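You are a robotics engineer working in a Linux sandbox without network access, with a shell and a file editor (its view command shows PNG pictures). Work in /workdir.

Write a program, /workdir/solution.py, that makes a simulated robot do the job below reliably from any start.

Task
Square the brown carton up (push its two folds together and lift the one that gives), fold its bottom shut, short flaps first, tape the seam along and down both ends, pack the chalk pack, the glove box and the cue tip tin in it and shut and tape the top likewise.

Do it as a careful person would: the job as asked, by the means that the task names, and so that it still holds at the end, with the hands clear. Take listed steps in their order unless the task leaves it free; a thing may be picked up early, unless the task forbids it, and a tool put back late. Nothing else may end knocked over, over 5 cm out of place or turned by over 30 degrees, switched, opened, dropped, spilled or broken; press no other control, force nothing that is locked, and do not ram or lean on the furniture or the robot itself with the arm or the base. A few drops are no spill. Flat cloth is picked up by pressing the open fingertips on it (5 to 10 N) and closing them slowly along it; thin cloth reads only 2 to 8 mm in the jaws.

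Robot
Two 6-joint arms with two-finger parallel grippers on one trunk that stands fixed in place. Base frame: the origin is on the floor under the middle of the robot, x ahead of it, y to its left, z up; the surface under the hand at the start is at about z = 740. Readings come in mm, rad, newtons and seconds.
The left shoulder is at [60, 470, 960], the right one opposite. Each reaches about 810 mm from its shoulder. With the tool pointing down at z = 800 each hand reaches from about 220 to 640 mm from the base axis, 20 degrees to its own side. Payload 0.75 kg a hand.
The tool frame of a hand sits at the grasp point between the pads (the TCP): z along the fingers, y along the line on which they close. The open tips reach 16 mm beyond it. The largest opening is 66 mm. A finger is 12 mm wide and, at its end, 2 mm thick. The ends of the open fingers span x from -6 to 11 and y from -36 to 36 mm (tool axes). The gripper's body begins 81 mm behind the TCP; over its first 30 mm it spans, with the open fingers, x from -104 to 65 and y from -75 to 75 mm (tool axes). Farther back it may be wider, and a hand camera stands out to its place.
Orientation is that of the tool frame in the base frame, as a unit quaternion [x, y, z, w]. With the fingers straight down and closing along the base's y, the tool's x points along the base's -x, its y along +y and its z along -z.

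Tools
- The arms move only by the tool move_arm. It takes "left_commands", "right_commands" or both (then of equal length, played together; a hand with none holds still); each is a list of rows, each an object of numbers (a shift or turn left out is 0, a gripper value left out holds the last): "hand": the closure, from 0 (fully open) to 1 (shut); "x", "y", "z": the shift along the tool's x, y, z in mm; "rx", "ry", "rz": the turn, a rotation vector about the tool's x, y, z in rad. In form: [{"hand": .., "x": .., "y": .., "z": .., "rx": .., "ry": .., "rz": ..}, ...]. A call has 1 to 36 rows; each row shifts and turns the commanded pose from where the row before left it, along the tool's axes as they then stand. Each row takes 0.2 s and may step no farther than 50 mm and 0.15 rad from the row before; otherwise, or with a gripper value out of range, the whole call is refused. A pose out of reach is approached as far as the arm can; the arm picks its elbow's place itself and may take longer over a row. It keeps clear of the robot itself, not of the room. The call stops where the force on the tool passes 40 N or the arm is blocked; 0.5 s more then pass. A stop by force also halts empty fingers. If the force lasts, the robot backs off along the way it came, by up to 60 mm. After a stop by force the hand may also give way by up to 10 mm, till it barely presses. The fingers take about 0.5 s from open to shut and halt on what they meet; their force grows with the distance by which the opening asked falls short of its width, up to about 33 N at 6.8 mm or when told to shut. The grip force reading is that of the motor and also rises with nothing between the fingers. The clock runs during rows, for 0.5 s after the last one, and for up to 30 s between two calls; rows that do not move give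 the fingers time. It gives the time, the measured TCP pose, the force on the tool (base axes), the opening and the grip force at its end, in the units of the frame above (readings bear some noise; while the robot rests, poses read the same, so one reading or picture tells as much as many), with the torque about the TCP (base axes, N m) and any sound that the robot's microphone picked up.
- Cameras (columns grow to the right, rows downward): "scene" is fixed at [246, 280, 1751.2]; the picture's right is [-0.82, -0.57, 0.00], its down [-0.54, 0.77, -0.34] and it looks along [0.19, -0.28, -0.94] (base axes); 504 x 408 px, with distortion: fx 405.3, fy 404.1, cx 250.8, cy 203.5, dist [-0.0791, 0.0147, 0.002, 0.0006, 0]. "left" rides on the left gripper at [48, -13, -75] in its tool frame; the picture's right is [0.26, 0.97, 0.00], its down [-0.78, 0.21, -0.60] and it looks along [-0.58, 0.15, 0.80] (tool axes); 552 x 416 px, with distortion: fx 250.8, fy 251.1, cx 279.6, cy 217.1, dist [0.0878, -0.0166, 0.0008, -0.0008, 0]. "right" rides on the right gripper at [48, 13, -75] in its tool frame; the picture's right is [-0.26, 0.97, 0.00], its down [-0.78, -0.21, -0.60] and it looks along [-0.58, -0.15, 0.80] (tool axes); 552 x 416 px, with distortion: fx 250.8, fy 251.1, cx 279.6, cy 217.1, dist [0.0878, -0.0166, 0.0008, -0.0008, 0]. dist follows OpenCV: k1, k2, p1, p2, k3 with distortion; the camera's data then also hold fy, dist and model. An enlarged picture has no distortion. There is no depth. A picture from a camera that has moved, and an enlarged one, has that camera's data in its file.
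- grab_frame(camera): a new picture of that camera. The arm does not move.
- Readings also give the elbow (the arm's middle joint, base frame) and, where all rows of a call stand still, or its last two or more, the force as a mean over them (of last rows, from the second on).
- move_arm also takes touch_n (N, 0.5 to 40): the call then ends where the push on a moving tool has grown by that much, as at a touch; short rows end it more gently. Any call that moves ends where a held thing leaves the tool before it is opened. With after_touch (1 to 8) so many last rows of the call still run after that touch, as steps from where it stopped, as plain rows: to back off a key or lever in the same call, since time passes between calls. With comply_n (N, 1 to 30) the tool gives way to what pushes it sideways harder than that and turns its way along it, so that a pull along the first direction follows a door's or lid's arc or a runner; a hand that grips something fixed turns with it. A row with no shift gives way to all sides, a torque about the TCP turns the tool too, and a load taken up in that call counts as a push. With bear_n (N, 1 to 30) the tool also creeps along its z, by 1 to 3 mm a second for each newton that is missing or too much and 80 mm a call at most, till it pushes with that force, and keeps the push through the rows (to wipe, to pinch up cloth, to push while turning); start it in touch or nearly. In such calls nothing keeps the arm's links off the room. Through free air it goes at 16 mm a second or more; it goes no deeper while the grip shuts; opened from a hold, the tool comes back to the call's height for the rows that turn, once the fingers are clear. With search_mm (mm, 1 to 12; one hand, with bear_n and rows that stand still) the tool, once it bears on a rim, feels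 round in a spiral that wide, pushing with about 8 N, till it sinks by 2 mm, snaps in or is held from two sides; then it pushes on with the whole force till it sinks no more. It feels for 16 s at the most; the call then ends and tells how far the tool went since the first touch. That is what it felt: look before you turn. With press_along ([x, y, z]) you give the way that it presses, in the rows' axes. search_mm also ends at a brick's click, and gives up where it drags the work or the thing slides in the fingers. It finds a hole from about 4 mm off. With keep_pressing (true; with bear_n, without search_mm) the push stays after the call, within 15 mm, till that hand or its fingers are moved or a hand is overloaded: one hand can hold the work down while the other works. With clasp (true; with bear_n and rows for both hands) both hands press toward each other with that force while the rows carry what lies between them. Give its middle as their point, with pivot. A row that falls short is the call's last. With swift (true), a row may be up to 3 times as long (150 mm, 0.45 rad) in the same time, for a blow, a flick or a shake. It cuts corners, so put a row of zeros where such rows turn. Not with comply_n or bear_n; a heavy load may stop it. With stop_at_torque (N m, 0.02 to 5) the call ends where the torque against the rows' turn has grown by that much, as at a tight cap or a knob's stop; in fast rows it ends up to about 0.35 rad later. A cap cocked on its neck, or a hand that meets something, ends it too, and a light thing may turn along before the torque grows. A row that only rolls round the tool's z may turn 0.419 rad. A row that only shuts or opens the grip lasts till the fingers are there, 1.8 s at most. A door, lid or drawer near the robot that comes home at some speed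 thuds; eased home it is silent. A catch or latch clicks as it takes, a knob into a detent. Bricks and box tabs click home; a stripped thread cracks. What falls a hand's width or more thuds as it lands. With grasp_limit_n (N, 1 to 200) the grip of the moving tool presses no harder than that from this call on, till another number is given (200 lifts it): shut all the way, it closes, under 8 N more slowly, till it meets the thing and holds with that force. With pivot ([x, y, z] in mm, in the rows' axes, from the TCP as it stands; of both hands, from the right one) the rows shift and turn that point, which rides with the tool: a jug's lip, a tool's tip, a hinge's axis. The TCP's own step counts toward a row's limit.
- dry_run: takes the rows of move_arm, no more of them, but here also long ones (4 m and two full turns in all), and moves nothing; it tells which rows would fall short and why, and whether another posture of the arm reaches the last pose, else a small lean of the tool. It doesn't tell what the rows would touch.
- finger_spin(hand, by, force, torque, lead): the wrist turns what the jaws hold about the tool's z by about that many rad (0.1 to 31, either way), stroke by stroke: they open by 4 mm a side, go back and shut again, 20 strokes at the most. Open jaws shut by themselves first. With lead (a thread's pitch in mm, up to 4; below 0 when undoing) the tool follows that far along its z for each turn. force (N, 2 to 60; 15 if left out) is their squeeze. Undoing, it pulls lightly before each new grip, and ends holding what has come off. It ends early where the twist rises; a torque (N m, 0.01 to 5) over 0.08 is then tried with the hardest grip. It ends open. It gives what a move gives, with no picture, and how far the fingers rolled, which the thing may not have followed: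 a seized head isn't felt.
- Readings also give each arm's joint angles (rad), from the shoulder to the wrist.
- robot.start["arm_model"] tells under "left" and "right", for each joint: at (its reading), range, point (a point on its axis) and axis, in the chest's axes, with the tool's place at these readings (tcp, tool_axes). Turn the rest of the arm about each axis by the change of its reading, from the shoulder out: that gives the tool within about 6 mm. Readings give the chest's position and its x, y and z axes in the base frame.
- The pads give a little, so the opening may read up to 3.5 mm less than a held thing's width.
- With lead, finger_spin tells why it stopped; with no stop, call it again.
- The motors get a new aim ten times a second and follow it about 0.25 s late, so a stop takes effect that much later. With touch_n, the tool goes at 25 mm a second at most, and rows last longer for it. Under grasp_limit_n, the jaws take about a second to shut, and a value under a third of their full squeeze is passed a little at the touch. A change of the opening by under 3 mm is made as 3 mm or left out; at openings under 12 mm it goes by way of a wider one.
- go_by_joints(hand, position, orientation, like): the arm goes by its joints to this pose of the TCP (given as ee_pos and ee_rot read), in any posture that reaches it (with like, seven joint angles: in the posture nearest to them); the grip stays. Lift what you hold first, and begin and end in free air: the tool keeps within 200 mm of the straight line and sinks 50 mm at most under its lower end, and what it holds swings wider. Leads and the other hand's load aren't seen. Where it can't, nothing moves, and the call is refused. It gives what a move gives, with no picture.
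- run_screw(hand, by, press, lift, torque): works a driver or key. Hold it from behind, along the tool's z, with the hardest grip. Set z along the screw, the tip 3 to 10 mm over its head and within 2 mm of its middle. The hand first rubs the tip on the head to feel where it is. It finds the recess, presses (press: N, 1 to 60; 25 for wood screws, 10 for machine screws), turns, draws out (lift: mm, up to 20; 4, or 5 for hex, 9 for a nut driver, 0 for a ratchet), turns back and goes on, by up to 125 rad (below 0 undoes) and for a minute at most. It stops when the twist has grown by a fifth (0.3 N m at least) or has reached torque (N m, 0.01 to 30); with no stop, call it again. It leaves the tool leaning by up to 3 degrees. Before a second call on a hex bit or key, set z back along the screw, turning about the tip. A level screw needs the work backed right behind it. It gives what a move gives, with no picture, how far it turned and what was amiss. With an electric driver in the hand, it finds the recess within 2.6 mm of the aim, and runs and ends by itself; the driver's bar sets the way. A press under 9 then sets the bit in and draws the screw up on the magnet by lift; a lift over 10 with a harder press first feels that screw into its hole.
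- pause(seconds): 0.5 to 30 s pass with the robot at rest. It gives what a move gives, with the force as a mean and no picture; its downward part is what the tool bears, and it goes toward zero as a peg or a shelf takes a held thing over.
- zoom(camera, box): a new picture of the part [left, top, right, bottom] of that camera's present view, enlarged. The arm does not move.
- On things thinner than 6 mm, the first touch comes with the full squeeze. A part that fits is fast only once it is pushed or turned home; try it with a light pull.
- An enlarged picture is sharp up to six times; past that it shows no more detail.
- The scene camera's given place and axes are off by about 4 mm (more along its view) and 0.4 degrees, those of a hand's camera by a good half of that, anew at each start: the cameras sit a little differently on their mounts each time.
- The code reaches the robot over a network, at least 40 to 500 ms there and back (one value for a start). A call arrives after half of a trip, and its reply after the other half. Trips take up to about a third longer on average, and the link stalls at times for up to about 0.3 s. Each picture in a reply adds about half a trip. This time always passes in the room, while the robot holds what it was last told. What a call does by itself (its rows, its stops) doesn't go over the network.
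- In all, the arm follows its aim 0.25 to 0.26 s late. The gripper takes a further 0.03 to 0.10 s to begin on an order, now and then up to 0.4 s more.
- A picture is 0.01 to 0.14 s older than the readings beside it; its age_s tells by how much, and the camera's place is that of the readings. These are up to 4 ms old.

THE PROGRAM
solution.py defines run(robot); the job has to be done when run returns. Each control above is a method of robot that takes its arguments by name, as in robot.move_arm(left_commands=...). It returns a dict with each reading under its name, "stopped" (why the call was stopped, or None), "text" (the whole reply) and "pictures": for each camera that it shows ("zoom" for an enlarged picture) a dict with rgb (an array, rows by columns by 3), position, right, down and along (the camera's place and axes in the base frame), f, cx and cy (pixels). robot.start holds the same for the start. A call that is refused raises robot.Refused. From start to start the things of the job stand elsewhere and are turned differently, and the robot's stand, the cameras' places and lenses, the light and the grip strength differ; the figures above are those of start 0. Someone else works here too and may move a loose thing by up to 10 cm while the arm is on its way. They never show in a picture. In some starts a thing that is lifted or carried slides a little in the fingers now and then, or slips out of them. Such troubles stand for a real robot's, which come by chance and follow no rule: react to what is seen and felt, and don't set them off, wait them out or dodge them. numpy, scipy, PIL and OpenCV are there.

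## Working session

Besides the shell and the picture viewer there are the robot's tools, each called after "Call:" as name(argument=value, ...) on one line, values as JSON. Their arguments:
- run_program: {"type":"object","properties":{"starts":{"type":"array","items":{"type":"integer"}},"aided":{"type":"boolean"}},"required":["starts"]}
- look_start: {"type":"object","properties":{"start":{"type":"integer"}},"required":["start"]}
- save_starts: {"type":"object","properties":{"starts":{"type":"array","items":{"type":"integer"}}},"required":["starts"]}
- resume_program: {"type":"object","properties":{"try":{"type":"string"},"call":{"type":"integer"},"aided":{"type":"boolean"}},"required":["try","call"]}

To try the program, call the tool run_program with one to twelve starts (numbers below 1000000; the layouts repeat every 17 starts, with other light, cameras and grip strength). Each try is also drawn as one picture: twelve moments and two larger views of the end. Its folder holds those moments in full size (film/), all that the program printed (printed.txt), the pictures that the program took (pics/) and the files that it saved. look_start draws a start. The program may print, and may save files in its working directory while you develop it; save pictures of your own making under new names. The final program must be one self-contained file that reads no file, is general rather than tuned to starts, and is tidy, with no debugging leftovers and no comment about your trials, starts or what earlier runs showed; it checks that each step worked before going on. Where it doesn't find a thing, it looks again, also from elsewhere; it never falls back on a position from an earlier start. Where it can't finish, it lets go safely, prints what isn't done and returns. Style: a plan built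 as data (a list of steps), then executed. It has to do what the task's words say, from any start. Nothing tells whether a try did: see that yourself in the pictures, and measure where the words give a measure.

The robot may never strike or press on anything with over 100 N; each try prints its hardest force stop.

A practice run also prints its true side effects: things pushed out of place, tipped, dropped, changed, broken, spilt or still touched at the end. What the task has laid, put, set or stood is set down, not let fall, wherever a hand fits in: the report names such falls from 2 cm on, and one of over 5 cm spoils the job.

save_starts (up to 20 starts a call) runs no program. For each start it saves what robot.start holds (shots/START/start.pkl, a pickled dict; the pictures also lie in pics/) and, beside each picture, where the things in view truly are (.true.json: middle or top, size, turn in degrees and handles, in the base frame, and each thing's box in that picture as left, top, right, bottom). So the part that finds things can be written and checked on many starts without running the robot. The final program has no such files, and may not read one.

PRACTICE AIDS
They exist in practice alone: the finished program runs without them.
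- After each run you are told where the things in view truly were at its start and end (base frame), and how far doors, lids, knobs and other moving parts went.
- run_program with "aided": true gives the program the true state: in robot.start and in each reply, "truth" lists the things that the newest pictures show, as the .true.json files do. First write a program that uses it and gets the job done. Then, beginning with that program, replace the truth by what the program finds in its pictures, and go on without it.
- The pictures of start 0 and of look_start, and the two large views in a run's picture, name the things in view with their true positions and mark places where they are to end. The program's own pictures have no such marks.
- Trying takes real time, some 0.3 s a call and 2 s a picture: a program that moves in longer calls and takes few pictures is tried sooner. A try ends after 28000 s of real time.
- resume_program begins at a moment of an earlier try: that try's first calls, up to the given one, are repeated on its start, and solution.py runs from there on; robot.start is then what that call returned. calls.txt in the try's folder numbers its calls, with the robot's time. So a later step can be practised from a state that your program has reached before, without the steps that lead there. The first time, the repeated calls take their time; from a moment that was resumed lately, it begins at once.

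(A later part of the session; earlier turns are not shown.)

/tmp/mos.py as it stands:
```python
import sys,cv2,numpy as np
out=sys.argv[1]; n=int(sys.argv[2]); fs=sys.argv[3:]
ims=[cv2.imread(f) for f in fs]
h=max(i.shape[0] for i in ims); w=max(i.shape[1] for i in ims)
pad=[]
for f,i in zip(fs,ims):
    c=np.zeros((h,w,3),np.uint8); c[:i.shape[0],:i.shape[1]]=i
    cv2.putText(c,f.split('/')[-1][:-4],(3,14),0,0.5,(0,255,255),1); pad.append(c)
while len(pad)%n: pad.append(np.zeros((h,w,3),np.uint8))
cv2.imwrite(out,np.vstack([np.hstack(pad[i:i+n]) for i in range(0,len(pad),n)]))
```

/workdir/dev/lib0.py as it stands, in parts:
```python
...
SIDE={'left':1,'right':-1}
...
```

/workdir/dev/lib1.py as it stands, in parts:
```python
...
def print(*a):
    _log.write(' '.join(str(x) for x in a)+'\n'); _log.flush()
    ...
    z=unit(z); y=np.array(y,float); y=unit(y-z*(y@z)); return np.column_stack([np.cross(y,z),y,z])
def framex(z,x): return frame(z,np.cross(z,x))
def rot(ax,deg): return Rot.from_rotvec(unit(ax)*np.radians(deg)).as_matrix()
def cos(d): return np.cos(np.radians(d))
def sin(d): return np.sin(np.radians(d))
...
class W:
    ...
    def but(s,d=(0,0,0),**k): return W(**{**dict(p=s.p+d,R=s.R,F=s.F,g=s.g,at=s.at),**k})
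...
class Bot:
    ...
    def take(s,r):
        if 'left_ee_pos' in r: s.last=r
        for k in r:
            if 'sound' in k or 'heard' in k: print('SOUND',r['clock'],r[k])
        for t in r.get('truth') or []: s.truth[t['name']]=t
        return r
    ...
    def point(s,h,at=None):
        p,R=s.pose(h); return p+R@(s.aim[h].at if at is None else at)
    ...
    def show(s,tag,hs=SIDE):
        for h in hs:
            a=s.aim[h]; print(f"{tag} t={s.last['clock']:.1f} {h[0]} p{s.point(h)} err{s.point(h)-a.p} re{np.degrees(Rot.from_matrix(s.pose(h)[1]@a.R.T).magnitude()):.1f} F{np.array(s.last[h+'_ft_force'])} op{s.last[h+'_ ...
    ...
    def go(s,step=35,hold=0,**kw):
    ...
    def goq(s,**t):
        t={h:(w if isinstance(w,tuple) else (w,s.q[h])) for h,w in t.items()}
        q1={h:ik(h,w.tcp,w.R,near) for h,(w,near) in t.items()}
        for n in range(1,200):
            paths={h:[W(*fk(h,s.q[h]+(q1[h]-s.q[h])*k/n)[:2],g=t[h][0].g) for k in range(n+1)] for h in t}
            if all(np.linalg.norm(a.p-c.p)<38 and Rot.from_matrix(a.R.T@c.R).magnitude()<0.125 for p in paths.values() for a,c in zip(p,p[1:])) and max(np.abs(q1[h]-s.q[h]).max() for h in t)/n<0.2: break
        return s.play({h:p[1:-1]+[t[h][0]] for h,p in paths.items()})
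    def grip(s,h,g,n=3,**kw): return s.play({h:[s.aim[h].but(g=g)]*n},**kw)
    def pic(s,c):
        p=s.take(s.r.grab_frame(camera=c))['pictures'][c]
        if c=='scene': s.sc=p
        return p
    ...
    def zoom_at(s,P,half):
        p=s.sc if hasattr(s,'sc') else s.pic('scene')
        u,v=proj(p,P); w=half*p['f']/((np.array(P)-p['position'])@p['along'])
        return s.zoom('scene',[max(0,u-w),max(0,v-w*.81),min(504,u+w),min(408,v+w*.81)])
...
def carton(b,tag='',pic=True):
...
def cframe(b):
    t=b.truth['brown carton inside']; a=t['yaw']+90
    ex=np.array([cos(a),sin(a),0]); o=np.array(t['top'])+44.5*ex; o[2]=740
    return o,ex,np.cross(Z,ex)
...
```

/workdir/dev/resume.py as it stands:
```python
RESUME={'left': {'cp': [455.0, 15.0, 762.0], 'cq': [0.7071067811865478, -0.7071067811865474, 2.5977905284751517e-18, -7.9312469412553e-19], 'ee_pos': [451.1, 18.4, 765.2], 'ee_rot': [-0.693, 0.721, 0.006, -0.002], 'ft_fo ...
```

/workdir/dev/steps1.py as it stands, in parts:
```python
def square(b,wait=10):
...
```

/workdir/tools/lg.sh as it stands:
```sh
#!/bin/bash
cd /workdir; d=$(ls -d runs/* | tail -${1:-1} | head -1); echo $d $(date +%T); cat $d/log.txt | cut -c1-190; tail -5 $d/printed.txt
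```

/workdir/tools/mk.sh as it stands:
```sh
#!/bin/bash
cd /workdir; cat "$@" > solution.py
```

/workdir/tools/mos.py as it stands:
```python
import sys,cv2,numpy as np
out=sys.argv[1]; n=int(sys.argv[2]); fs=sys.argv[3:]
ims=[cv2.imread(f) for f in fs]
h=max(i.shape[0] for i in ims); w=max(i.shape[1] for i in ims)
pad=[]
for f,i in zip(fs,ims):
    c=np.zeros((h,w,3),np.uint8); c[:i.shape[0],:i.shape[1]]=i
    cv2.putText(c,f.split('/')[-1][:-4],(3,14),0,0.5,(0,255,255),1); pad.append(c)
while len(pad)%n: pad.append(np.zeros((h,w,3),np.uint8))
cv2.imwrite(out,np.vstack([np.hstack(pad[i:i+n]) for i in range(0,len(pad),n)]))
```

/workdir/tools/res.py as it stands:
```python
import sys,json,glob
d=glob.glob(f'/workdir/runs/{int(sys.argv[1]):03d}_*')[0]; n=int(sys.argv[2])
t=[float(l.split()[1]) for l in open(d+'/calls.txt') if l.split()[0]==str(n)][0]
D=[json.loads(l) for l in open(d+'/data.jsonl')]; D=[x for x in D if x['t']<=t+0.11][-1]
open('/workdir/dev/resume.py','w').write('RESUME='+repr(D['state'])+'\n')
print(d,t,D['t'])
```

Call:
run_program(starts=[8], aided=true)

```text
start 8: the program crashed; ended at 0 s after 1 calls; force stops 0; side effects: none; picture: runs/018_start8/film.png
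truly, at the start (base frame, mm): chalk pack middle [616.0, 193.0, 753.0], turned -109.0 degrees; brown carton inside top [410.0, -55.0, 818.0], turned -90.0 degrees; glove box middle [497.0, 154.0, 756.0], turned -129.0 degrees; cue tip tin middle [409.0, 254.0, 752.0], turned 49.0 degrees; brown carton back bottom flap middle [366.0, -205.0, 751.0], turned to 0.0 degrees (shut 90.0, open 0.0); brown carton front bottom flap middle [366.0, -55.0, 742.0], turned to 0.0 degrees (shut 90.0, open 0.0); brown carton right bottom flap middle [370.0, -240.0, 744.0], turned to -0.0 degrees (shut 90.0, open 0.0); brown carton left bottom flap middle [370.0, -20.0, 748.0], turned to 0.0 degrees (shut 90.0, open 0.0); brown carton back wall middle [455.0, -205.0, 751.0], turned to 178.0 degrees (shut 90.0, open 0.0); brown carton right wall middle [455.0, -240.0, 744.0], turned to 2.0 degrees (shut 90.0, open 0.0); brown carton left wall middle [455.0, -20.0, 748.0], turned to 2.0 degrees (shut 90.0, open 0.0); brown carton back top flap middle [544.0, -205.0, 751.0], turned to 0.0 degrees (shut 90.0, open 0.0); brown carton right top flap middle [540.0, -240.0, 744.0], turned to -0.0 degrees (shut 90.0, open 0.0); brown carton front top flap middle [544.0, -55.0, 742.0], turned to 0.0 degrees (shut 90.0, open 0.0); brown carton left top flap middle [540.0, -20.0, 748.0], turned to 0.0 degrees (shut 90.0, open 0.0)
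truly, at the end (base frame, mm): chalk pack middle [616.0, 193.0, 753.0], turned -109.0 degrees; brown carton inside top [410.0, -55.0, 818.0], turned -90.0 degrees; glove box middle [497.0, 154.0, 756.0], turned -129.0 degrees; cue tip tin middle [409.0, 254.0, 752.0], turned 49.0 degrees; brown carton back bottom flap middle [366.0, -205.0, 751.0], turned to 0.0 degrees (shut 90.0, open 0.0); brown carton front bottom flap middle [366.0, -55.0, 742.0], turned to 0.0 degrees (shut 90.0, open 0.0); brown carton right bottom flap middle [370.0, -240.0, 744.0], turned to -0.0 degrees (shut 90.0, open 0.0); brown carton left bottom flap middle [370.0, -20.0, 748.0], turned to 0.0 degrees (shut 90.0, open 0.0); brown carton back wall middle [455.0, -205.0, 751.0], turned to 178.0 degrees (shut 90.0, open 0.0); brown carton right wall middle [455.0, -240.0, 744.0], turned to 2.0 degrees (shut 90.0, open 0.0); brown carton left wall middle [455.0, -20.0, 748.0], turned to 2.0 degrees (shut 90.0, open 0.0); brown carton back top flap middle [544.0, -205.0, 751.0], turned to 0.0 degrees (shut 90.0, open 0.0); brown carton right top flap middle [540.0, -240.0, 744.0], turned to -0.0 degrees (shut 90.0, open 0.0); brown carton front top flap middle [544.0, -55.0, 742.0], turned to 0.0 degrees (shut 90.0, open 0.0); brown carton left top flap middle [540.0, -20.0, 748.0], turned to 0.0 degrees (shut 90.0, open 0.0)
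truly, parts that move: brown carton back bottom flap turns from 90 (shut) to 0 (open) degrees: 0 at the start, 0 to 0 on the way, 0 at the end; brown carton front bottom flap turns from 90 (shut) to 0 (open) degrees: 0 at the start, 0 to 0 on the way, 0 at the end; brown carton right bottom flap turns from 90 (shut) to 0 (open) degrees: -0 at the start, -0 to -0 on the way, -0 at the end; brown carton left bottom flap turns from 90 (shut) to 0 (open) degrees: 0 at the start, 0 to 0 on the way, 0 at the end; brown carton back wall turns from 90 (shut) to 0 (open) degrees: 178 at the start, 178 to 178 on the way, 178 at the end; brown carton right wall turns from 90 (shut) to 0 (open) degrees: 2 at the start, 2 to 2 on the way, 2 at the end; brown carton left wall turns from 90 (shut) to 0 (open) degrees: 2 at the start, 2 to 2 on the way, 2 at the end; brown carton back top flap turns from 90 (shut) to 0 (open) degrees: 0 at the start, 0 to 0 on the way, 0 at the end
Traceback (most recent call last):
  File "solution.py", line 155, in run
    b.go(right=W([330,-250,1050],rot(Y,55)@DOWN)); b.pic('right')
                                           ^^^^
NameError: name 'DOWN' is not defined
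```

```bash
cd /workdir; tools/lg.sh | sed -E 's/ [a-z](B|t)=-?0.[01]//g'; d=$(ls -d runs/* | tail -1); python3 tools/mos.py /tmp/m1.png 3 $(ls $d/pics/*right.png | tail -2) shots/{0,1,3,15}/pics/000_scene.png; tail -3 $d/calls.txt
```

```text
runs/018_start8 12:51:20
 bW=178.0 lW=2.0 rW=2.0
  File "solution.py", line 155, in run
    b.go(right=W([330,-250,1050],rot(Y,55)@DOWN)); b.pic('right')
                                           ^^^^
NameError: name 'DOWN' is not defined
1 0.1 s grab_frame
```

View /tmp/m1.png

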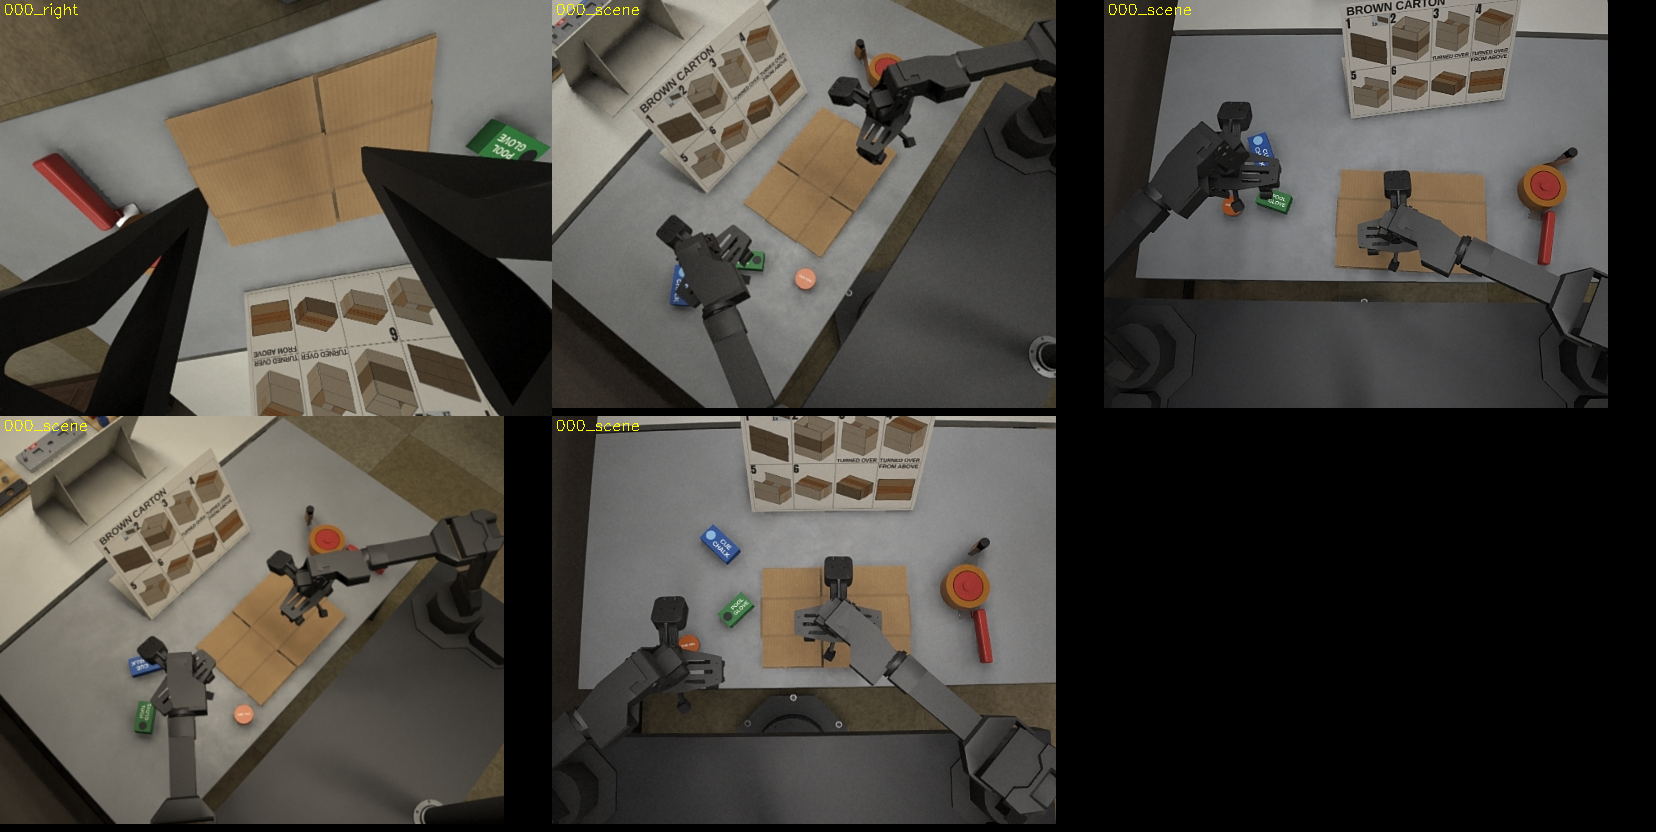

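```bash
cd /workdir; sed -i 's/^def framex/DOWN=frame(-Z,Y)\ndef framex/' dev/lib1.py
cat >> dev/steps1.py <<'E'
def clasp_turn(b,c0,yaw0,half,up,roll0,tau,turn,c1,yaw1,lift,F=5):
    def hands(c,yaw,t,gap,f):
        Rc=rot(Z,yaw)@rot(Y,turn*t); out={}
        for h,s in SIDE.items():
            R=rot(Y,roll0+turn*t)@framex(-s*Y,-Z); R=rot(Z,yaw)@rot(X,s*np.interp(t,[0,.5,1],tau))@R
            out[h]=W(c+Rc@[0,s*(half+gap),up],R,Rc@Y*-s*f,0.25,(0,0,16))
        return out
    pre=hands(c0+Z*70,yaw0,0,45,0)
    b.goq(**{h:(pre[h],np.radians([-20*s,44,110,-100*s,80,100*s if roll0<90 else -20*s])) for h,s in SIDE.items()})
    seq=[hands(c0,yaw0,0,25,0),hands(c0,yaw0,0,0,0),hands(c0,yaw0,0,0,F)]
    b.go(**{h:[v[h] for v in seq] for h in SIDE},step=[25,8,8]); b.show('clasp'); carton(b,'clasp'); b.zoom_at(c0,280)
    seq=[]
    for t in np.linspace(0,1,int(abs(turn)/7)+1):
        c=c0+(c1-c0)*t; c[2]=lift(t)+12
        seq.append(hands(c,yaw0+(yaw1-yaw0)*t,t,0,F))
    b.go(**{h:[v[h] for v in seq] for h in SIDE},step=20); b.show('turned'); carton(b,'turned'); b.zoom_at(c1,280)
    seq=[hands(c1-Z*2,yaw1,1,0,F),hands(c1-Z*2,yaw1,1,0,0),hands(c1,yaw1,1,25,0),hands(c1+Z*60,yaw1,1,70,0)]
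    b.go(**{h:[v[h] for v in seq] for h in SIDE},step=[5,8,10,35]); carton(b,'down'); b.zoom_at(c1,280)
def flip1(b):
    b.pic('scene'); o,ex,ey=cframe(b); yaw=np.degrees(np.arctan2(ex[1],ex[0]))
    clasp_turn(b,o+Z*78.5,yaw,113.5,15,10,(12,6,0),90,np.array([410,-30,867.]),0,lambda t:740+127*sin(90*t)+78.5*cos(90*t))
E
cat > dev/e11.py <<'E'
def run(robot):
    b=Bot(robot); carton(b)
    square(b); flip1(b)
E
tools/mk.sh dev/lib1.py dev/steps1.py dev/e11.py
cat > tools/lg.sh <<'E'
#!/bin/bash
cd /workdir; d=$(ls -d runs/* | tail -1); echo $d $(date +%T); cat $d/log.txt | sed -E 's/ [a-z](B|t)=-?0\.[0-4]//g' | cut -c1-${1:-190}; tail -4 $d/printed.txt; tail -1 $d/calls.txt
E
cat > tools/zz.sh <<'E'
#!/bin/bash
cd /workdir; d=$(ls -d runs/* | tail -1); python3 tools/mos.py /tmp/m1.png ${2:-3} $(ls $d/pics/*${3:-zoom}.png | tail -${1:-6})
E
chmod +x tools/*.sh
```

```text
(no output)
```

Call:
run_program(starts=[8], aided=true)

```text
start 8: the program ran to its end; ended at 53 s after 23 calls; force stops 0; side effects: none; picture: runs/019_start8/film.png
truly, at the start (base frame, mm): chalk pack middle [616.0, 193.0, 753.0], turned -109.0 degrees; brown carton inside top [410.0, -55.0, 818.0], turned -90.0 degrees; glove box middle [497.0, 154.0, 756.0], turned -129.0 degrees; cue tip tin middle [409.0, 254.0, 752.0], turned 49.0 degrees; brown carton back bottom flap middle [366.0, -205.0, 751.0], turned to 0.0 degrees (shut 90.0, open 0.0); brown carton front bottom flap middle [366.0, -55.0, 742.0], turned to 0.0 degrees (shut 90.0, open 0.0); brown carton right bottom flap middle [370.0, -240.0, 744.0], turned to -0.0 degrees (shut 90.0, open 0.0); brown carton left bottom flap middle [370.0, -20.0, 748.0], turned to 0.0 degrees (shut 90.0,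 open 0.0); brown carton back wall middle [455.0, -205.0, 751.0], turned to 178.0 degrees (shut 90.0, open 0.0); brown carton right wall middle [455.0, -240.0, 744.0], turned to 2.0 degrees (shut 90.0, open 0.0); brown carton left wall middle [455.0, -20.0, 748.0], turned to 2.0 degrees (shut 90.0, open 0.0); brown carton back top flap middle [544.0, -205.0, 751.0], turned to 0.0 degrees (shut 90.0, open 0.0); brown carton right top flap middle [540.0, -240.0, 744.0], turned to -0.0 degrees (shut 90.0, open 0.0); brown carton front top flap middle [544.0, -55.0, 742.0], turned to 0.0 degrees (shut 90.0, open 0.0); brown carton left top flap middle [540.0, -20.0, 748.0], turned to 0.0 degrees (shut 90.0, open 0.0)
truly, at the end (base frame, mm): brown carton middle [341.0, -25.0, 866.0], turned -89.0 degrees; chalk pack middle [616.0, 193.0, 753.0], turned -109.0 degrees; glove box middle [497.0, 154.0, 756.0], turned -129.0 degrees; cue tip tin middle [409.0, 254.0, 752.0], turned 49.0 degrees; brown carton left bottom flap middle [415.0, 87.0, 951.0], turned to -0.0 degrees (shut 90.0, open 0.0); brown carton right bottom flap middle [421.0, -137.0, 951.0], turned to -0.0 degrees (shut 90.0, open 0.0); brown carton right wall middle [421.0, -137.0, 866.0], turned to 88.0 degrees (shut 90.0, open 0.0); brown carton left wall middle [415.0, 87.0, 866.0], turned to 88.0 degrees (shut 90.0, open 0.0); brown carton right top flap middle [421.0, -137.0, 782.0], turned to -0.0 degrees (shut 90.0, open 0.0); brown carton left top flap middle [415.0, 87.0, 782.0], turned to -0.0 degrees (shut 90.0, open 0.0); brown carton back bottom flap middle [495.0, -26.0, 955.0], turned to 0.0 degrees (shut 90.0, open 0.0); brown carton back wall middle [495.0, -26.0, 866.0], turned to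 92.0 degrees (shut 90.0, open 0.0); brown carton front bottom flap middle [341.0, -25.0, 955.0], turned to 0.0 degrees (shut 90.0, open 0.0); brown carton back top flap middle [495.0, -26.0, 778.0], turned to 0.2 degrees (shut 90.0, open 0.0); brown carton front top flap middle [341.0, -25.0, 778.0], turned to 0.1 degrees (shut 90.0, open 0.0); red tape gun middle [484.0, -463.0, 769.0], turned 5.0 degrees
truly, parts that move: brown carton back bottom flap turns from 90 (shut) to 0 (open) degrees: 0 at the start, 0 to 0 on the way, 0 at the end; brown carton front bottom flap turns from 90 (shut) to 0 (open) degrees: 0 at the start, 0 to 0 on the way, 0 at the end; brown carton right bottom flap turns from 90 (shut) to 0 (open) degrees: -0 at the start, -0 to -0 on the way, -0 at the end; brown carton left bottom flap turns from 90 (shut) to 0 (open) degrees: 0 at the start, 0 to 0 on the way, -0 at the end; brown carton back wall turns from 90 (shut) to 0 (open) degrees: 178 at the start, 45 to 178 on the way, 92 at the end; brown carton right wall turns from 90 (shut) to 0 (open) degrees: 2 at the start, 2 to 135 on the way, 88 at the end; brown carton left wall turns from 90 (shut) to 0 (open) degrees: 2 at the start, 2 to 135 on the way, 88 at the end; brown carton back top flap turns from 90 (shut) to 0 (open) degrees: 0 at the start, 0 to 0.2 on the way, 0.2 at the end
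```

```bash
cd /workdir; tools/lg.sh; tools/zz.sh 3
```

```text
runs/019_start8 12:53:43
 bW=178.0 lW=2.0 rW=2.0
80 C[457.0, -57.0, 742.0] yaw-91.0 tilt0 bW=98.0 lW=82.0 rW=82.0
top C[458.0, -50.0, 742.0] yaw-91.0 tilt0 bW=45.0 lW=135.0 rW=135.0
FREE C[459.0, -48.0, 742.0] yaw-91.0 tilt0 bW=87.9 lW=92.1 rW=92.1
clasp t=43.2 l p[464.6  63.9 833.3] err[ 4.1 -0.9 -0.2] re0.7 F[-2.5  8.   2.8] op49.9
clasp t=43.2 r p[ 459.8 -161.   835.3] err[3.3 1.2 1.8] re0.7 F[-3.5 -7.9  3.1] op50.0
clasp C[461.0, -48.0, 742.0] yaw-91.0 tilt0 bW=90.0 lW=90.0 rW=90.0
turned t=49.3 l p[426.4  83.2 877.3] err[ 1.4 -0.3 -1.7] re0.6 F[0.7 5.1 0.3] op50.0
turned t=49.3 r p[ 426.7 -141.5  882.2] err[1.7 2.  3.2] re0.9 F[ 1.1 -4.5  2. ] op50.0
turned C[338.0, -28.0, 887.0] yaw-90.0 tilt89 bW=90.0 lW=90.0 rW=90.0
down C[341.0, -25.0, 866.0] yaw-89.0 tilt90 bW=92.0 lW=88.0 rW=88.0
23 52.9 s zoom
```

View /tmp/m1.png

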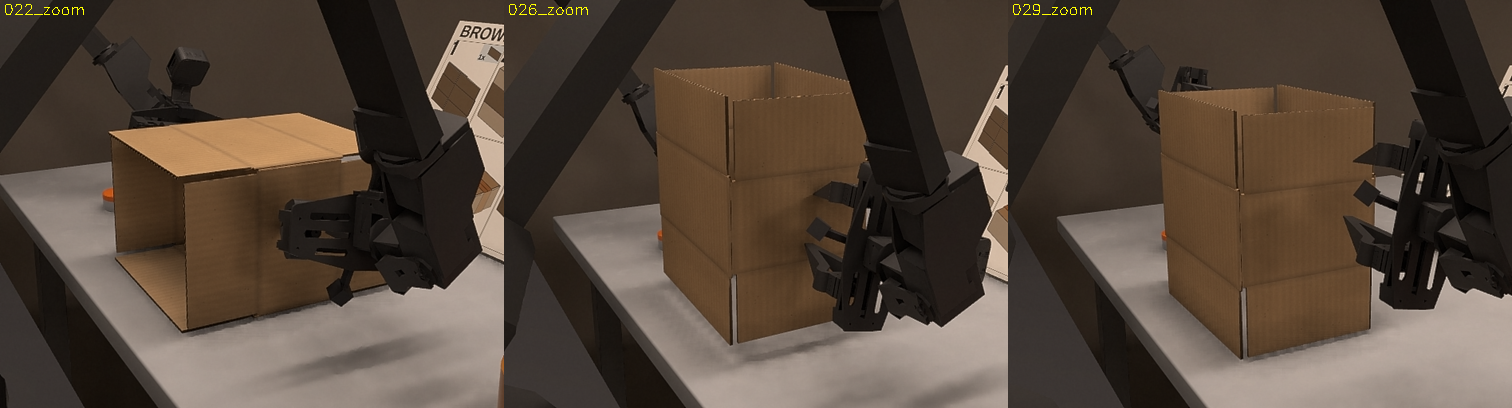

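```bash
cd /workdir; python3 tools/res.py 19 23; cat >> dev/steps1.py <<'E'
def stand(b):
    b.pic('scene'); T=b.truth; c=T['brown carton']; a=c['yaw']
    l=np.array([-cos(a),-sin(a),0]); w=np.cross(l,Z)
    f=np.array(c['centre'],float)
    others=[np.array(T[k]['centre'],float) for k in ('brown carton left wall','brown carton right wall') if k in T]
    o=np.mean(others,0) if len(others)==2 else f+w*76.75*np.sign((others[0]-f)@w)
    if l[1]+l[0]<0: l=-l
    return o,l
E
cat > dev/e12.py <<'E'
def run(robot):
    b=Bot(robot); carton(b)
    o,l=stand(b); print(o,l); o[2]=913
    def tip(h,phi,r=45,off=0):
        s=SIDE[h]; n=l*s; tl=np.interp(phi,[0,90,135],[55,25,18])
        p=o+n*(110-r*sin(phi)+(3.5+off)*cos(phi))+Z*(r*cos(phi)+(3.5+off)*sin(phi))
        return W(p,framex(-n*sin(tl)-Z*cos(tl),-n),g=1,at=(0,0,16))
    b.goq(**{h:tip(h,0,55,40) for h in SIDE})
    last=0
    for top,wait in ((90,0),(120,0),(140,0),(140,10)):
        b.go(**{h:[tip(h,a) for a in np.linspace(last,top,8)] for h in SIDE},step=12); carton(b,f'top{top}'); b.show(''); b.zoom_at(o,200)
        if wait: b.take(robot.pause(seconds=wait))
        last=top-65
        b.go(**{h:[tip(h,a) for a in np.linspace(top,last,5)] for h in SIDE},step=12); carton(b,'free')
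    b.go(**{h:tip(h,45,100,60) for h in SIDE}); carton(b,'free'); b.zoom_at(o,200); b.pic('left'); b.pic('right')
E
tools/mk.sh dev/lib1.py dev/resume.py dev/steps1.py dev/e12.py
```

```text
/workdir/runs/019_start8 52.9 52.6
```

Call:
resume_program(try="019_start8", call=23, aided=true)

```text
start 8: the program ran to its end; ended at 92 s after 29 calls; force stops 0; side effects: none; picture: runs/020_start8/film.png
truly, at the start (base frame, mm): chalk pack middle [616.0, 193.0, 753.0], turned -109.0 degrees; brown carton inside top [410.0, -55.0, 818.0], turned -90.0 degrees; glove box middle [497.0, 154.0, 756.0], turned -129.0 degrees; cue tip tin middle [409.0, 254.0, 752.0], turned 49.0 degrees; brown carton back bottom flap middle [366.0, -205.0, 751.0], turned to 0.0 degrees (shut 90.0, open 0.0); brown carton front bottom flap middle [366.0, -55.0, 742.0], turned to 0.0 degrees (shut 90.0, open 0.0); brown carton right bottom flap middle [370.0, -240.0, 744.0], turned to -0.0 degrees (shut 90.0, open 0.0); brown carton left bottom flap middle [370.0, -20.0, 748.0], turned to 0.0 degrees (shut 90.0, open 0.0); brown carton back wall middle [455.0, -205.0, 751.0], turned to 178.0 degrees (shut 90.0, open 0.0); brown carton right wall middle [455.0, -240.0, 744.0], turned to 2.0 degrees (shut 90.0, open 0.0); brown carton left wall middle [455.0, -20.0, 748.0], turned to 2.0 degrees (shut 90.0, open 0.0); brown carton back top flap middle [544.0, -205.0, 751.0], turned to 0.0 degrees (shut 90.0, open 0.0); brown carton right top flap middle [540.0, -240.0, 744.0], turned to -0.0 degrees (shut 90.0, open 0.0); brown carton front top flap middle [544.0, -55.0, 742.0], turned to 0.0 degrees (shut 90.0, open 0.0); brown carton left top flap middle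 [540.0, -20.0, 748.0], turned to 0.0 degrees (shut 90.0, open 0.0)
truly, at the end (base frame, mm): brown carton middle [329.0, -23.0, 866.0], turned -88.0 degrees; chalk pack middle [616.0, 193.0, 753.0], turned -109.0 degrees; brown carton inside top [406.0, -21.0, 911.0], turned -88.0 degrees; glove box middle [497.0, 154.0, 756.0], turned -129.0 degrees; brown carton left bottom flap middle [402.0, 54.0, 931.0], turned to 62.1 degrees (shut 90.0, open 0.0); brown carton right bottom flap middle [410.0, -101.0, 930.0], turned to 64.4 degrees (shut 90.0, open 0.0); brown carton back bottom flap middle [482.0, -25.0, 955.0], turned to 0.7 degrees (shut 90.0, open 0.0); brown carton front bottom flap middle [329.0, -23.0, 955.0], turned to 0.0 degrees (shut 90.0, open 0.0); brown carton left wall middle [403.0, 88.0, 866.0], turned to 87.5 degrees (shut 90.0, open 0.0); brown carton right wall middle [410.0, -136.0, 866.0], turned to 87.5 degrees (shut 90.0, open 0.0); brown carton back wall middle [483.0, -25.0, 866.0], turned to 92.5 degrees (shut 90.0, open 0.0); brown carton left top flap middle [403.0, 88.0, 782.0], turned to -0.0 degrees (shut 90.0, open 0.0); brown carton right top flap middle [409.0, -136.0, 782.0], turned to -0.0 degrees (shut 90.0, open 0.0); brown carton back top flap middle [483.0, -25.0, 778.0], turned to 0.1 degrees (shut 90.0, open 0.0); brown carton front top flap middle [330.0, -23.0, 778.0], turned to 1.9 degrees (shut 90.0, open 0.0); red tape gun middle [484.0, -463.0, 769.0], turned 5.0 degrees
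truly, parts that move: brown carton back bottom flap turns from 90 (shut) to 0 (open) degrees: 0 at the start, 0 to 2.3 on the way, 0.7 at the end; brown carton front bottom flap turns from 90 (shut) to 0 (open) degrees: 0 at the start, 0 to 0 on the way, 0 at the end; brown carton right bottom flap turns from 90 (shut) to 0 (open) degrees: -0 at the start, -0 to 107.9 on the way, 64.4 at the end; brown carton left bottom flap turns from 90 (shut) to 0 (open) degrees: 0 at the start, 0 to 104.4 on the way, 62.1 at the end; brown carton back wall turns from 90 (shut) to 0 (open) degrees: 178 at the start, 45 to 178 on the way, 92.5 at the end; brown carton right wall turns from 90 (shut) to 0 (open) degrees: 2 at the start, 2 to 135 on the way, 87.5 at the end; brown carton left wall turns from 90 (shut) to 0 (open) degrees: 2 at the start, 2 to 135 on the way, 87.5 at the end; brown carton back top flap turns from 90 (shut) to 0 (open) degrees: 0 at the start, -1.7 to 2.2 on the way, 0.1 at the end
```

```bash
cd /workdir; tools/lg.sh; d=$(ls -d runs/* | tail -1); python3 tools/mos.py /tmp/m1.png 3 $(ls $d/pics/*zoom.png | tail -4) $(ls $d/pics/*left.png | tail -1) $(ls $d/pics/*right.png | tail -1)
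```

```text
runs/020_start8 12:56:59
 C[341.0, -25.0, 866.0] yaw-89.0 tilt90 bW=92.0 lW=88.0 rW=88.0
[418. -25. 866.] [-0.  1.  0.]
top90 C[337.0, -24.0, 866.0] yaw-89.0 tilt90 lB=74.6 rB=80.0 bt=-1.7 ft=2.8 bW=91.8 lW=88.2 rW=88.2
 t=60.0 l p[426.2  42.7 924.8] err[9.3 2.7 8.3] re1.3 F[-3.7  6.4  3.9] op0.0
 t=60.0 r p[428.3 -95.4 921.9] err[ 9.2 -5.4  5.4] re1.2 F[-3.3 -7.3  2.7] op0.0
free C[332.0, -24.0, 866.0] yaw-88.0 tilt90 lB=37.8 rB=40.6 bt=-1.1 ft=1.8 bW=92.2 lW=87.8 rW=87.8
top120 C[333.0, -24.0, 866.0] yaw-88.0 tilt90 lB=99.9 rB=102.9 bt=0.5 bW=92.2 lW=87.8 rW=87.8
 t=65.3 l p[419.8  38.3 906. ] err[ 3.  -6.  12.5] re1.5 F[-5.6  4.6  5.6] op0.0
 t=65.3 r p[423.4 -91.4 905. ] err[ 4.2  2.9 11.5] re1.6 F[-4.6 -5.3  6. ] op0.0
free C[332.0, -24.0, 866.0] yaw-88.0 tilt90 lB=55.5 rB=54.5 ft=1.1 bW=92.2 lW=87.8 rW=87.8
top140 C[335.0, -23.0, 866.0] yaw-88.0 tilt90 bB=2.3 lB=103.6 rB=107.0 bt=2.2 ft=-0.8 bW=92.3 lW=87.7 rW=87.7
 t=70.7 l p[424.9  41.8 903.7] err[  8.3 -11.6  22.9] re3.6 F[ 5.8 -6.8 16.2] op0.0
 t=70.7 r p[426.9 -94.1 902. ] err[ 7.5  9.2 21.3] re3.4 F[ 1.6  2.4 17.5] op0.0
free C[330.0, -23.0, 866.0] yaw-88.0 tilt90 bB=0.7 lB=73.6 rB=74.6 ft=2.0 bW=92.3 lW=87.7 rW=87.7
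top140 C[334.0, -23.0, 866.0] yaw-88.0 tilt90 bB=2.0 lB=102.9 rB=107.6 bt=2.1 bW=92.6 lW=87.3 rW=87.3
 t=76.2 l p[422.5  42.1 904.2] err[  5.8 -11.3  23.4] re3.4 F[ 4.7 -6.3 15.1] op0.0
 t=76.2 r p[426.2 -94.3 901.7] err[ 6.9  9.1 20.9] re3.4 F[ 1.5  2.3 18. ] op0.0
free C[329.0, -23.0, 866.0] yaw-88.0 tilt90 bB=0.7 lB=74.2 rB=74.4 ft=2.0 bW=92.5 lW=87.5 rW=87.5
free C[329.0, -23.0, 866.0] yaw-88.0 tilt90 bB=0.7 lB=62.1 rB=64.4 ft=1.9 bW=92.5 lW=87.5 rW=87.5
52 92.0 s grab_frame
```

View /tmp/m1.png

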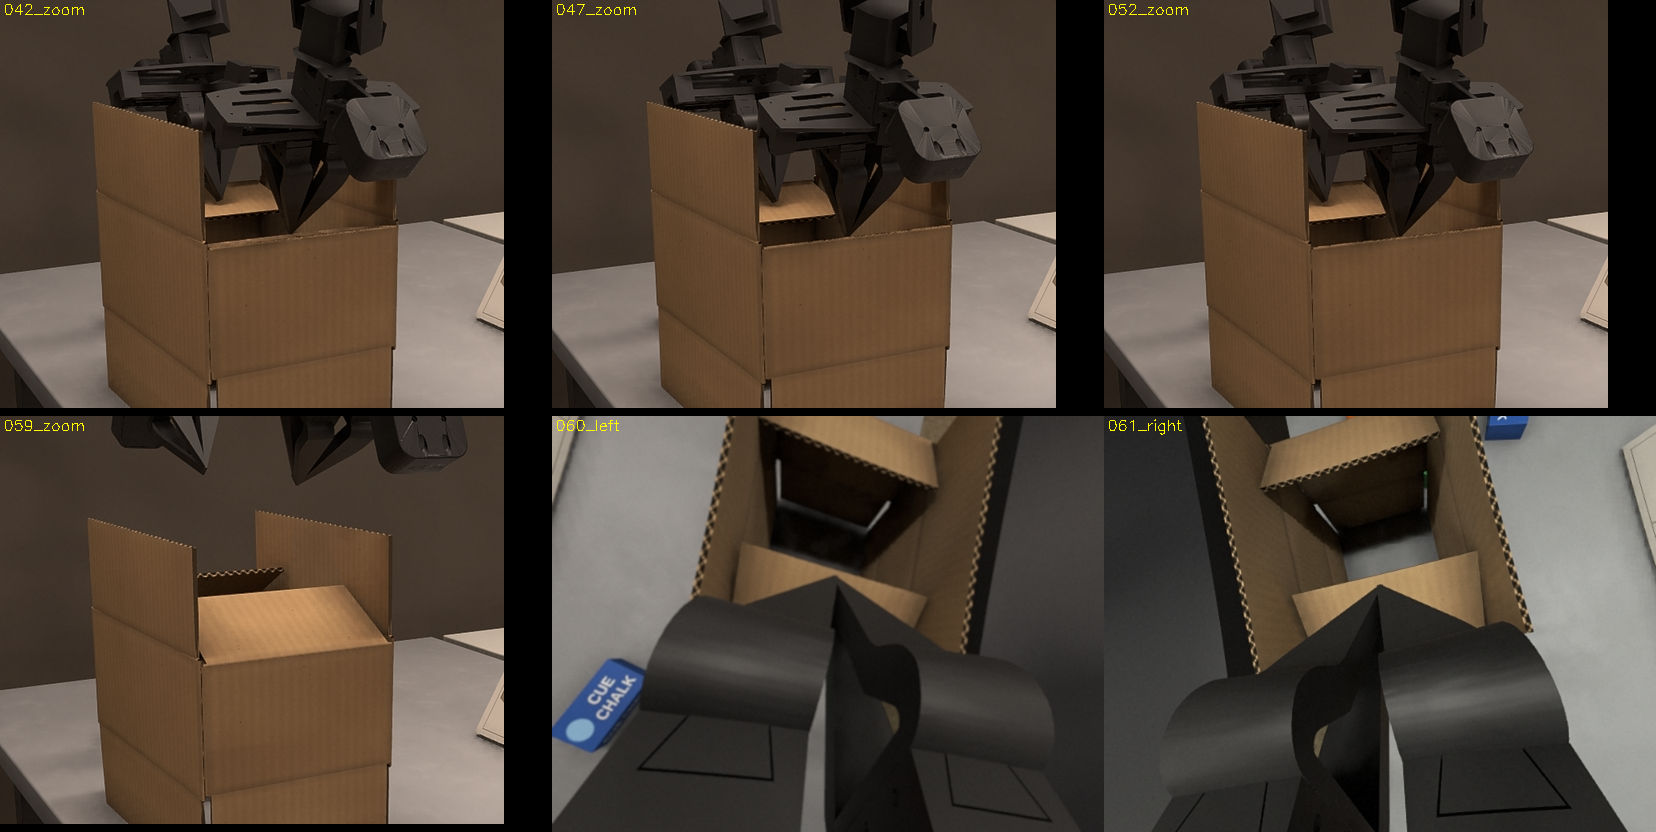

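```bash
cd /workdir; python3 tools/res.py 20 52; cat >> dev/steps1.py <<'E'
def yaw(b,c1):
    o,l=stand(b); w=np.cross(l,Z); a0=np.degrees(np.arctan2(l[1],l[0]))
    def at(t,z,g=None,out=0):
        Rc=rot(Z,a0+(180-a0)*t); c=o+(c1-o)*t; p=c+Rc@Y*(76.75+out); p[2]=z
        return W(p,Rc@framex(-Z,X),g=g)
    b.go(left=W([380,250,1020],b.aim['left'].R)); b.goq(right=at(0,1025,0.3)); b.go(right=at(0,975),step=15)
    b.grip('right',1,3); carton(b,'pinched'); b.show('p',['right'])
    b.go(right=[at(t,977) for t in np.linspace(0,1,16)[1:]],step=15); carton(b,'yawed'); b.show('p',['right'])
    b.go(right=[at(1,977,0.3),at(1,977,0.3),at(1,1030)],step=20); carton(b,'free')
E
cat > dev/e13.py <<'E'
def run(robot):
    b=Bot(robot); carton(b)
    yaw(b,np.array([410,-30,866.]))
    o,l=stand(b); print(o,l); o[2]=917; w=np.cross(Z,l)
    def tip(h,phi,r=55,off=0):
        s=SIDE[h]; n=w*s; tl=np.interp(phi,[0,90],[60,45])
        p=o+n*(75-r*sin(phi)+(3.5+off)*cos(phi))+Z*(r*cos(phi)+(3.5+off)*sin(phi))
        return W(p,framex(-n*sin(tl)-Z*cos(tl),-n),g=1,at=(0,0,16))
    b.go(right=b.aim['right'].but([0,-80,0])); b.goq(**{h:tip(h,0,60,50) for h in SIDE})
    for a in (0,10,20,30,45,60,75,90):
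        b.go(**{h:tip(h,a) for h in SIDE},step=8); carton(b,f'{a}'); print('   ',*[(b.point(h)-b.aim[h].p,b.last[h+'_ft_force']) for h in SIDE])
        if a in (20,45,90): b.zoom_at(o,200)
E
tools/mk.sh dev/lib1.py dev/resume.py dev/steps1.py dev/e13.py
```

```text
/workdir/runs/020_start8 92.0 91.2
```

Call:
resume_program(try="020_start8", call=52, aided=true)

```text
start 8: the program ran to its end; ended at 126 s after 33 calls; force stops 0; side effects: carton back bottom is still touched; carton front bottom is still touched; picture: runs/021_start8/film.png
truly, at the start (base frame, mm): chalk pack middle [616.0, 193.0, 753.0], turned -109.0 degrees; brown carton inside top [410.0, -55.0, 818.0], turned -90.0 degrees; glove box middle [497.0, 154.0, 756.0], turned -129.0 degrees; cue tip tin middle [409.0, 254.0, 752.0], turned 49.0 degrees; brown carton back bottom flap middle [366.0, -205.0, 751.0], turned to 0.0 degrees (shut 90.0, open 0.0); brown carton front bottom flap middle [366.0, -55.0, 742.0], turned to 0.0 degrees (shut 90.0, open 0.0); brown carton right bottom flap middle [370.0, -240.0, 744.0], turned to -0.0 degrees (shut 90.0, open 0.0); brown carton left bottom flap middle [370.0, -20.0, 748.0], turned to 0.0 degrees (shut 90.0, open 0.0); brown carton back wall middle [455.0, -205.0, 751.0], turned to 178.0 degrees (shut 90.0, open 0.0); brown carton right wall middle [455.0, -240.0, 744.0], turned to 2.0 degrees (shut 90.0, open 0.0); brown carton left wall middle [455.0, -20.0, 748.0], turned to 2.0 degrees (shut 90.0, open 0.0); brown carton back top flap middle [544.0, -205.0, 751.0], turned to 0.0 degrees (shut 90.0, open 0.0); brown carton right top flap middle [540.0, -240.0, 744.0], turned to -0.0 degrees (shut 90.0,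 open 0.0); brown carton front top flap middle [544.0, -55.0, 742.0], turned to 0.0 degrees (shut 90.0, open 0.0); brown carton left top flap middle [540.0, -20.0, 748.0], turned to 0.0 degrees (shut 90.0, open 0.0)
truly, at the end (base frame, mm): brown carton middle [408.0, -100.0, 866.0], turned -4.0 degrees; chalk pack middle [616.0, 193.0, 753.0], turned -109.0 degrees; glove box middle [497.0, 154.0, 756.0], turned -129.0 degrees; brown carton front bottom flap middle [408.0, -98.0, 955.0], turned to 2.3 degrees (shut 90.0, open 0.0); brown carton back bottom flap middle [420.0, 52.0, 955.0], turned to 2.6 degrees (shut 90.0, open 0.0); brown carton back wall middle [420.0, 54.0, 866.0], turned to 90.2 degrees (shut 90.0, open 0.0); brown carton right wall middle [526.0, -31.0, 866.0], turned to 89.8 degrees (shut 90.0, open 0.0); brown carton left bottom flap middle [336.0, -17.0, 931.0], turned to 62.1 degrees (shut 90.0, open 0.0); brown carton front top flap middle [408.0, -100.0, 778.0], turned to 0.0 degrees (shut 90.0, open 0.0); brown carton back top flap middle [420.0, 52.0, 778.0], turned to 1.8 degrees (shut 90.0, open 0.0); brown carton right top flap middle [526.0, -32.0, 782.0], turned to -0.0 degrees (shut 90.0, open 0.0); brown carton left wall middle [303.0, -14.0, 866.0], turned to 89.8 degrees (shut 90.0, open 0.0); brown carton left top flap middle [303.0, -14.0, 782.0], turned to -0.0 degrees (shut 90.0, open 0.0); leaflet middle [829.0, -130.0, 873.0], turned -90.0 degrees; red tape gun middle [484.0, -463.0, 769.0], turned 5.0 degrees
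truly, parts that move: brown carton back bottom flap turns from 90 (shut) to 0 (open) degrees: 0 at the start, 0 to 5.9 on the way, 2.6 at the end; brown carton front bottom flap turns from 90 (shut) to 0 (open) degrees: 0 at the start, -1.9 to 5.7 on the way, 2.3 at the end; brown carton right bottom flap turns from 90 (shut) to 0 (open) degrees: -0 at the start, -0 to 107.9 on the way, 64.2 at the end; brown carton left bottom flap turns from 90 (shut) to 0 (open) degrees: 0 at the start, 0 to 104.4 on the way, 62.1 at the end; brown carton back wall turns from 90 (shut) to 0 (open) degrees: 178 at the start, 90.1 to 178 on the way, 90.2 at the end; brown carton right wall turns from 90 (shut) to 0 (open) degrees: 2 at the start, 2 to 89.8 on the way, 89.8 at the end; brown carton left wall turns from 90 (shut) to 0 (open) degrees: 2 at the start, 2 to 89.8 on the way, 89.8 at the end; brown carton back top flap turns from 90 (shut) to 0 (open) degrees: 0 at the start, -1.7 to 2.2 on the way, 1.8 at the end
```

```bash
cd /workdir; tools/lg.sh; tools/zz.sh 3
```

```text
runs/021_start8 13:00:02
 C[329.0, -23.0, 866.0] yaw-88.0 tilt90 bB=0.7 lB=62.1 rB=64.4 ft=1.9 bW=92.5 lW=87.5 rW=87.5
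pinched C[325.0, -24.0, 867.0] yaw-89.0 tilt90 bB=0.7 lB=62.0 rB=64.3 ft=1.4 bW=92.5 lW=87.5 rW=87.5
p t=99.5 r p[327.4 -25.  971. ] err[-2.4  1.7 -4. ] re0.7 F[0.3 0.9 0.1] op2.3
yawed C[410.0, -106.0, 872.0] yaw-1.0 tilt92 bB=0.7 fB=-1.9 lB=62.0 rB=64.3 ft=1.3 bW=92.6 lW=87.4
p t=103.3 r p[ 408.8 -107.2  976.2] err[-1.2 -0.5 -0.8] re0.7 F[-6.8 -6.5 -2.8] op2.3
free C[411.0, -108.0, 866.0] yaw-1.0 tilt90 bB=0.7 fB=-1.3 lB=61.9 rB=64.2 ft=1.4 bW=92.6 lW=87.4
[412.3 -31.3 866. ] [ 1. -0. -0.]
0 C[411.0, -108.0, 866.0] yaw-1.0 tilt90 bB=1.5 fB=1.5 lB=61.9 rB=64.2 ft=1.3 bW=92.2 lW=87.8
    (array([ 2.2,  0.9, -0.1]), [-5.4, 5.0, 0.1]) (array([ 1.2, -1.7, -0. ]), [-4.3, -3.8, -0.6])
10 C[412.0, -107.0, 866.0] yaw-2.0 tilt90 bB=5.8 fB=5.4 lB=61.9 rB=64.2 ft=1.3 bW=90.2 lW=89.8
    (array([ 7.9,  6.3, -1.6]), [-5.7, 8.7, 0.0]) (array([ 6. , -7.3, -1.5]), [-4.8, -7.4, 0.5])
20 C[412.0, -107.0, 866.0] yaw-2.0 tilt90 bB=5.8 fB=5.5 lB=62.0 rB=64.2 ft=1.1 bW=90.2 lW=89.8
    (array([17.5, 15.9, -2. ]), [-4.9, 13.7, 0.5]) (array([ 15.5, -17. ,  -1.9]), [-5.1, -11.6, 0.6])
30 C[412.0, -107.0, 866.0] yaw-2.0 tilt90 bB=5.9 fB=5.6 lB=62.0 rB=64.2 bt=0.5 ft=1.0 bW=90.2 lW=89.8 rW=89.8
    (array([27.8, 25.2, -2.4]), [-4.6, 17.8, 1.2]) (array([ 23.2, -26.6,  -2.9]), [-6.0, -17.5, 0.7])
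45 C[412.0, -106.0, 866.0] yaw-2.0 tilt90 bB=5.9 fB=5.7 lB=62.1 rB=64.2 bt=0.8 ft=0.8 bW=90.1 lW=89.8 rW=89.8
    (array([41.5, 38.2, -3.6]), [-4.6, 21.9, 1.5]) (array([ 34.7, -40. ,  -4.1]), [-5.1, -23.0, 0.2])
60 C[412.0, -105.0, 866.0] yaw-2.0 tilt90 bB=5.9 fB=5.7 lB=62.2 rB=64.2 bt=1.5 bW=90.1 lW=89.8 rW=89.8
    (array([53.4, 49.9, -5.4]), [-4.3, 26.7, 1.3]) (array([ 45.8, -50.5,  -6.1]), [-6.2, -27.0, 1.0])
STOP stopped in row 2 (right hand): the arm was blocked (hand on something outside); the commanded pose is now the measured one
75 C[412.0, -105.0, 866.0] yaw-2.0 tilt90 bB=3.4 fB=2.9 lB=62.1 rB=64.2 bt=1.4 bW=90.2 lW=89.8 rW=89.8
    (array([0., 0., 0.]), [6.8, -3.4, -0.2]) (array([0., 0., 0.]), [6.3, 2.2, -1.0])
STOP stopped in row 11 (left hand): the arm was blocked (hand on something outside); the commanded pose is now the measured one
90 C[408.0, -100.0, 866.0] yaw-4.0 tilt90 bB=2.6 fB=2.3 lB=62.1 rB=64.2 bt=1.8 bW=90.2 lW=89.8 rW=89.8
    (array([0., 0., 0.]), [1.5, 0.6, 0.1]) (array([0., 0., 0.]), [3.5, 0.5, 0.6])
85 125.7 s zoom
```

View /tmp/m1.png

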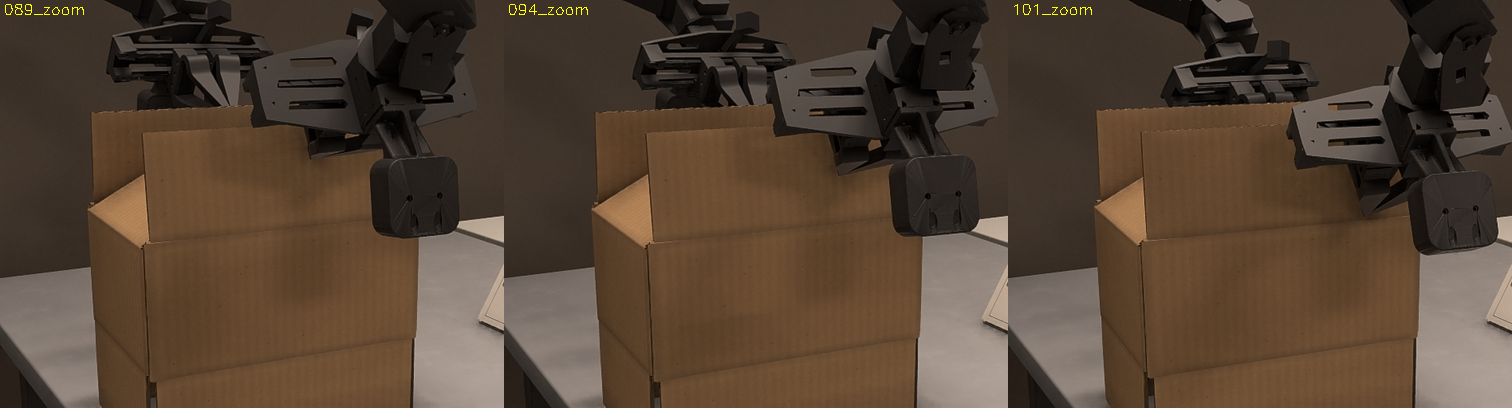

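```bash
cd /workdir; python3 tools/res.py 19 23; cat > dev/e12.py <<'E'
def run(robot):
    b=Bot(robot); carton(b)
    o,l=stand(b); print(o,l); o[2]=912
    def tip(h,phi,r=36,off=0):
        s=SIDE[h]; n=l*s; tl=np.interp(phi,[0,90,135],[55,35,31])
        p=o+n*(110-r*sin(phi)+(3.5+off)*cos(phi))+Z*(r*cos(phi)+(3.5+off)*sin(phi))
        return W(p,framex(-n*sin(tl)-Z*cos(tl),-n),g=1,at=(np.interp(phi,[0,60],[5,-5]),0,16))
    b.goq(**{h:tip(h,0,45,40) for h in SIDE})
    last=0
    for top,wait in ((135,0),(150,0),(150,8)):
        b.go(**{h:[tip(h,a) for a in np.linspace(last,top,10)] for h in SIDE},step=12); carton(b,f'top{top}'); b.show(''); b.zoom_at(o,150)
        if wait: b.take(robot.pause(seconds=wait))
        last=50
        b.go(**{h:[tip(h,a) for a in np.linspace(top,last,5)] for h in SIDE},step=12); carton(b,'free')
    for k in ('left bottom flap','front bottom flap','left wall'): print(b.truth['brown carton '+k])
    b.go(**{h:tip(h,45,100,60) for h in SIDE}); carton(b,'free'); b.zoom_at(o,200); b.pic('left'); b.pic('right')
E
tools/mk.sh dev/lib1.py dev/resume.py dev/steps1.py dev/e12.py
```

```text
/workdir/runs/019_start8 52.9 52.6
```

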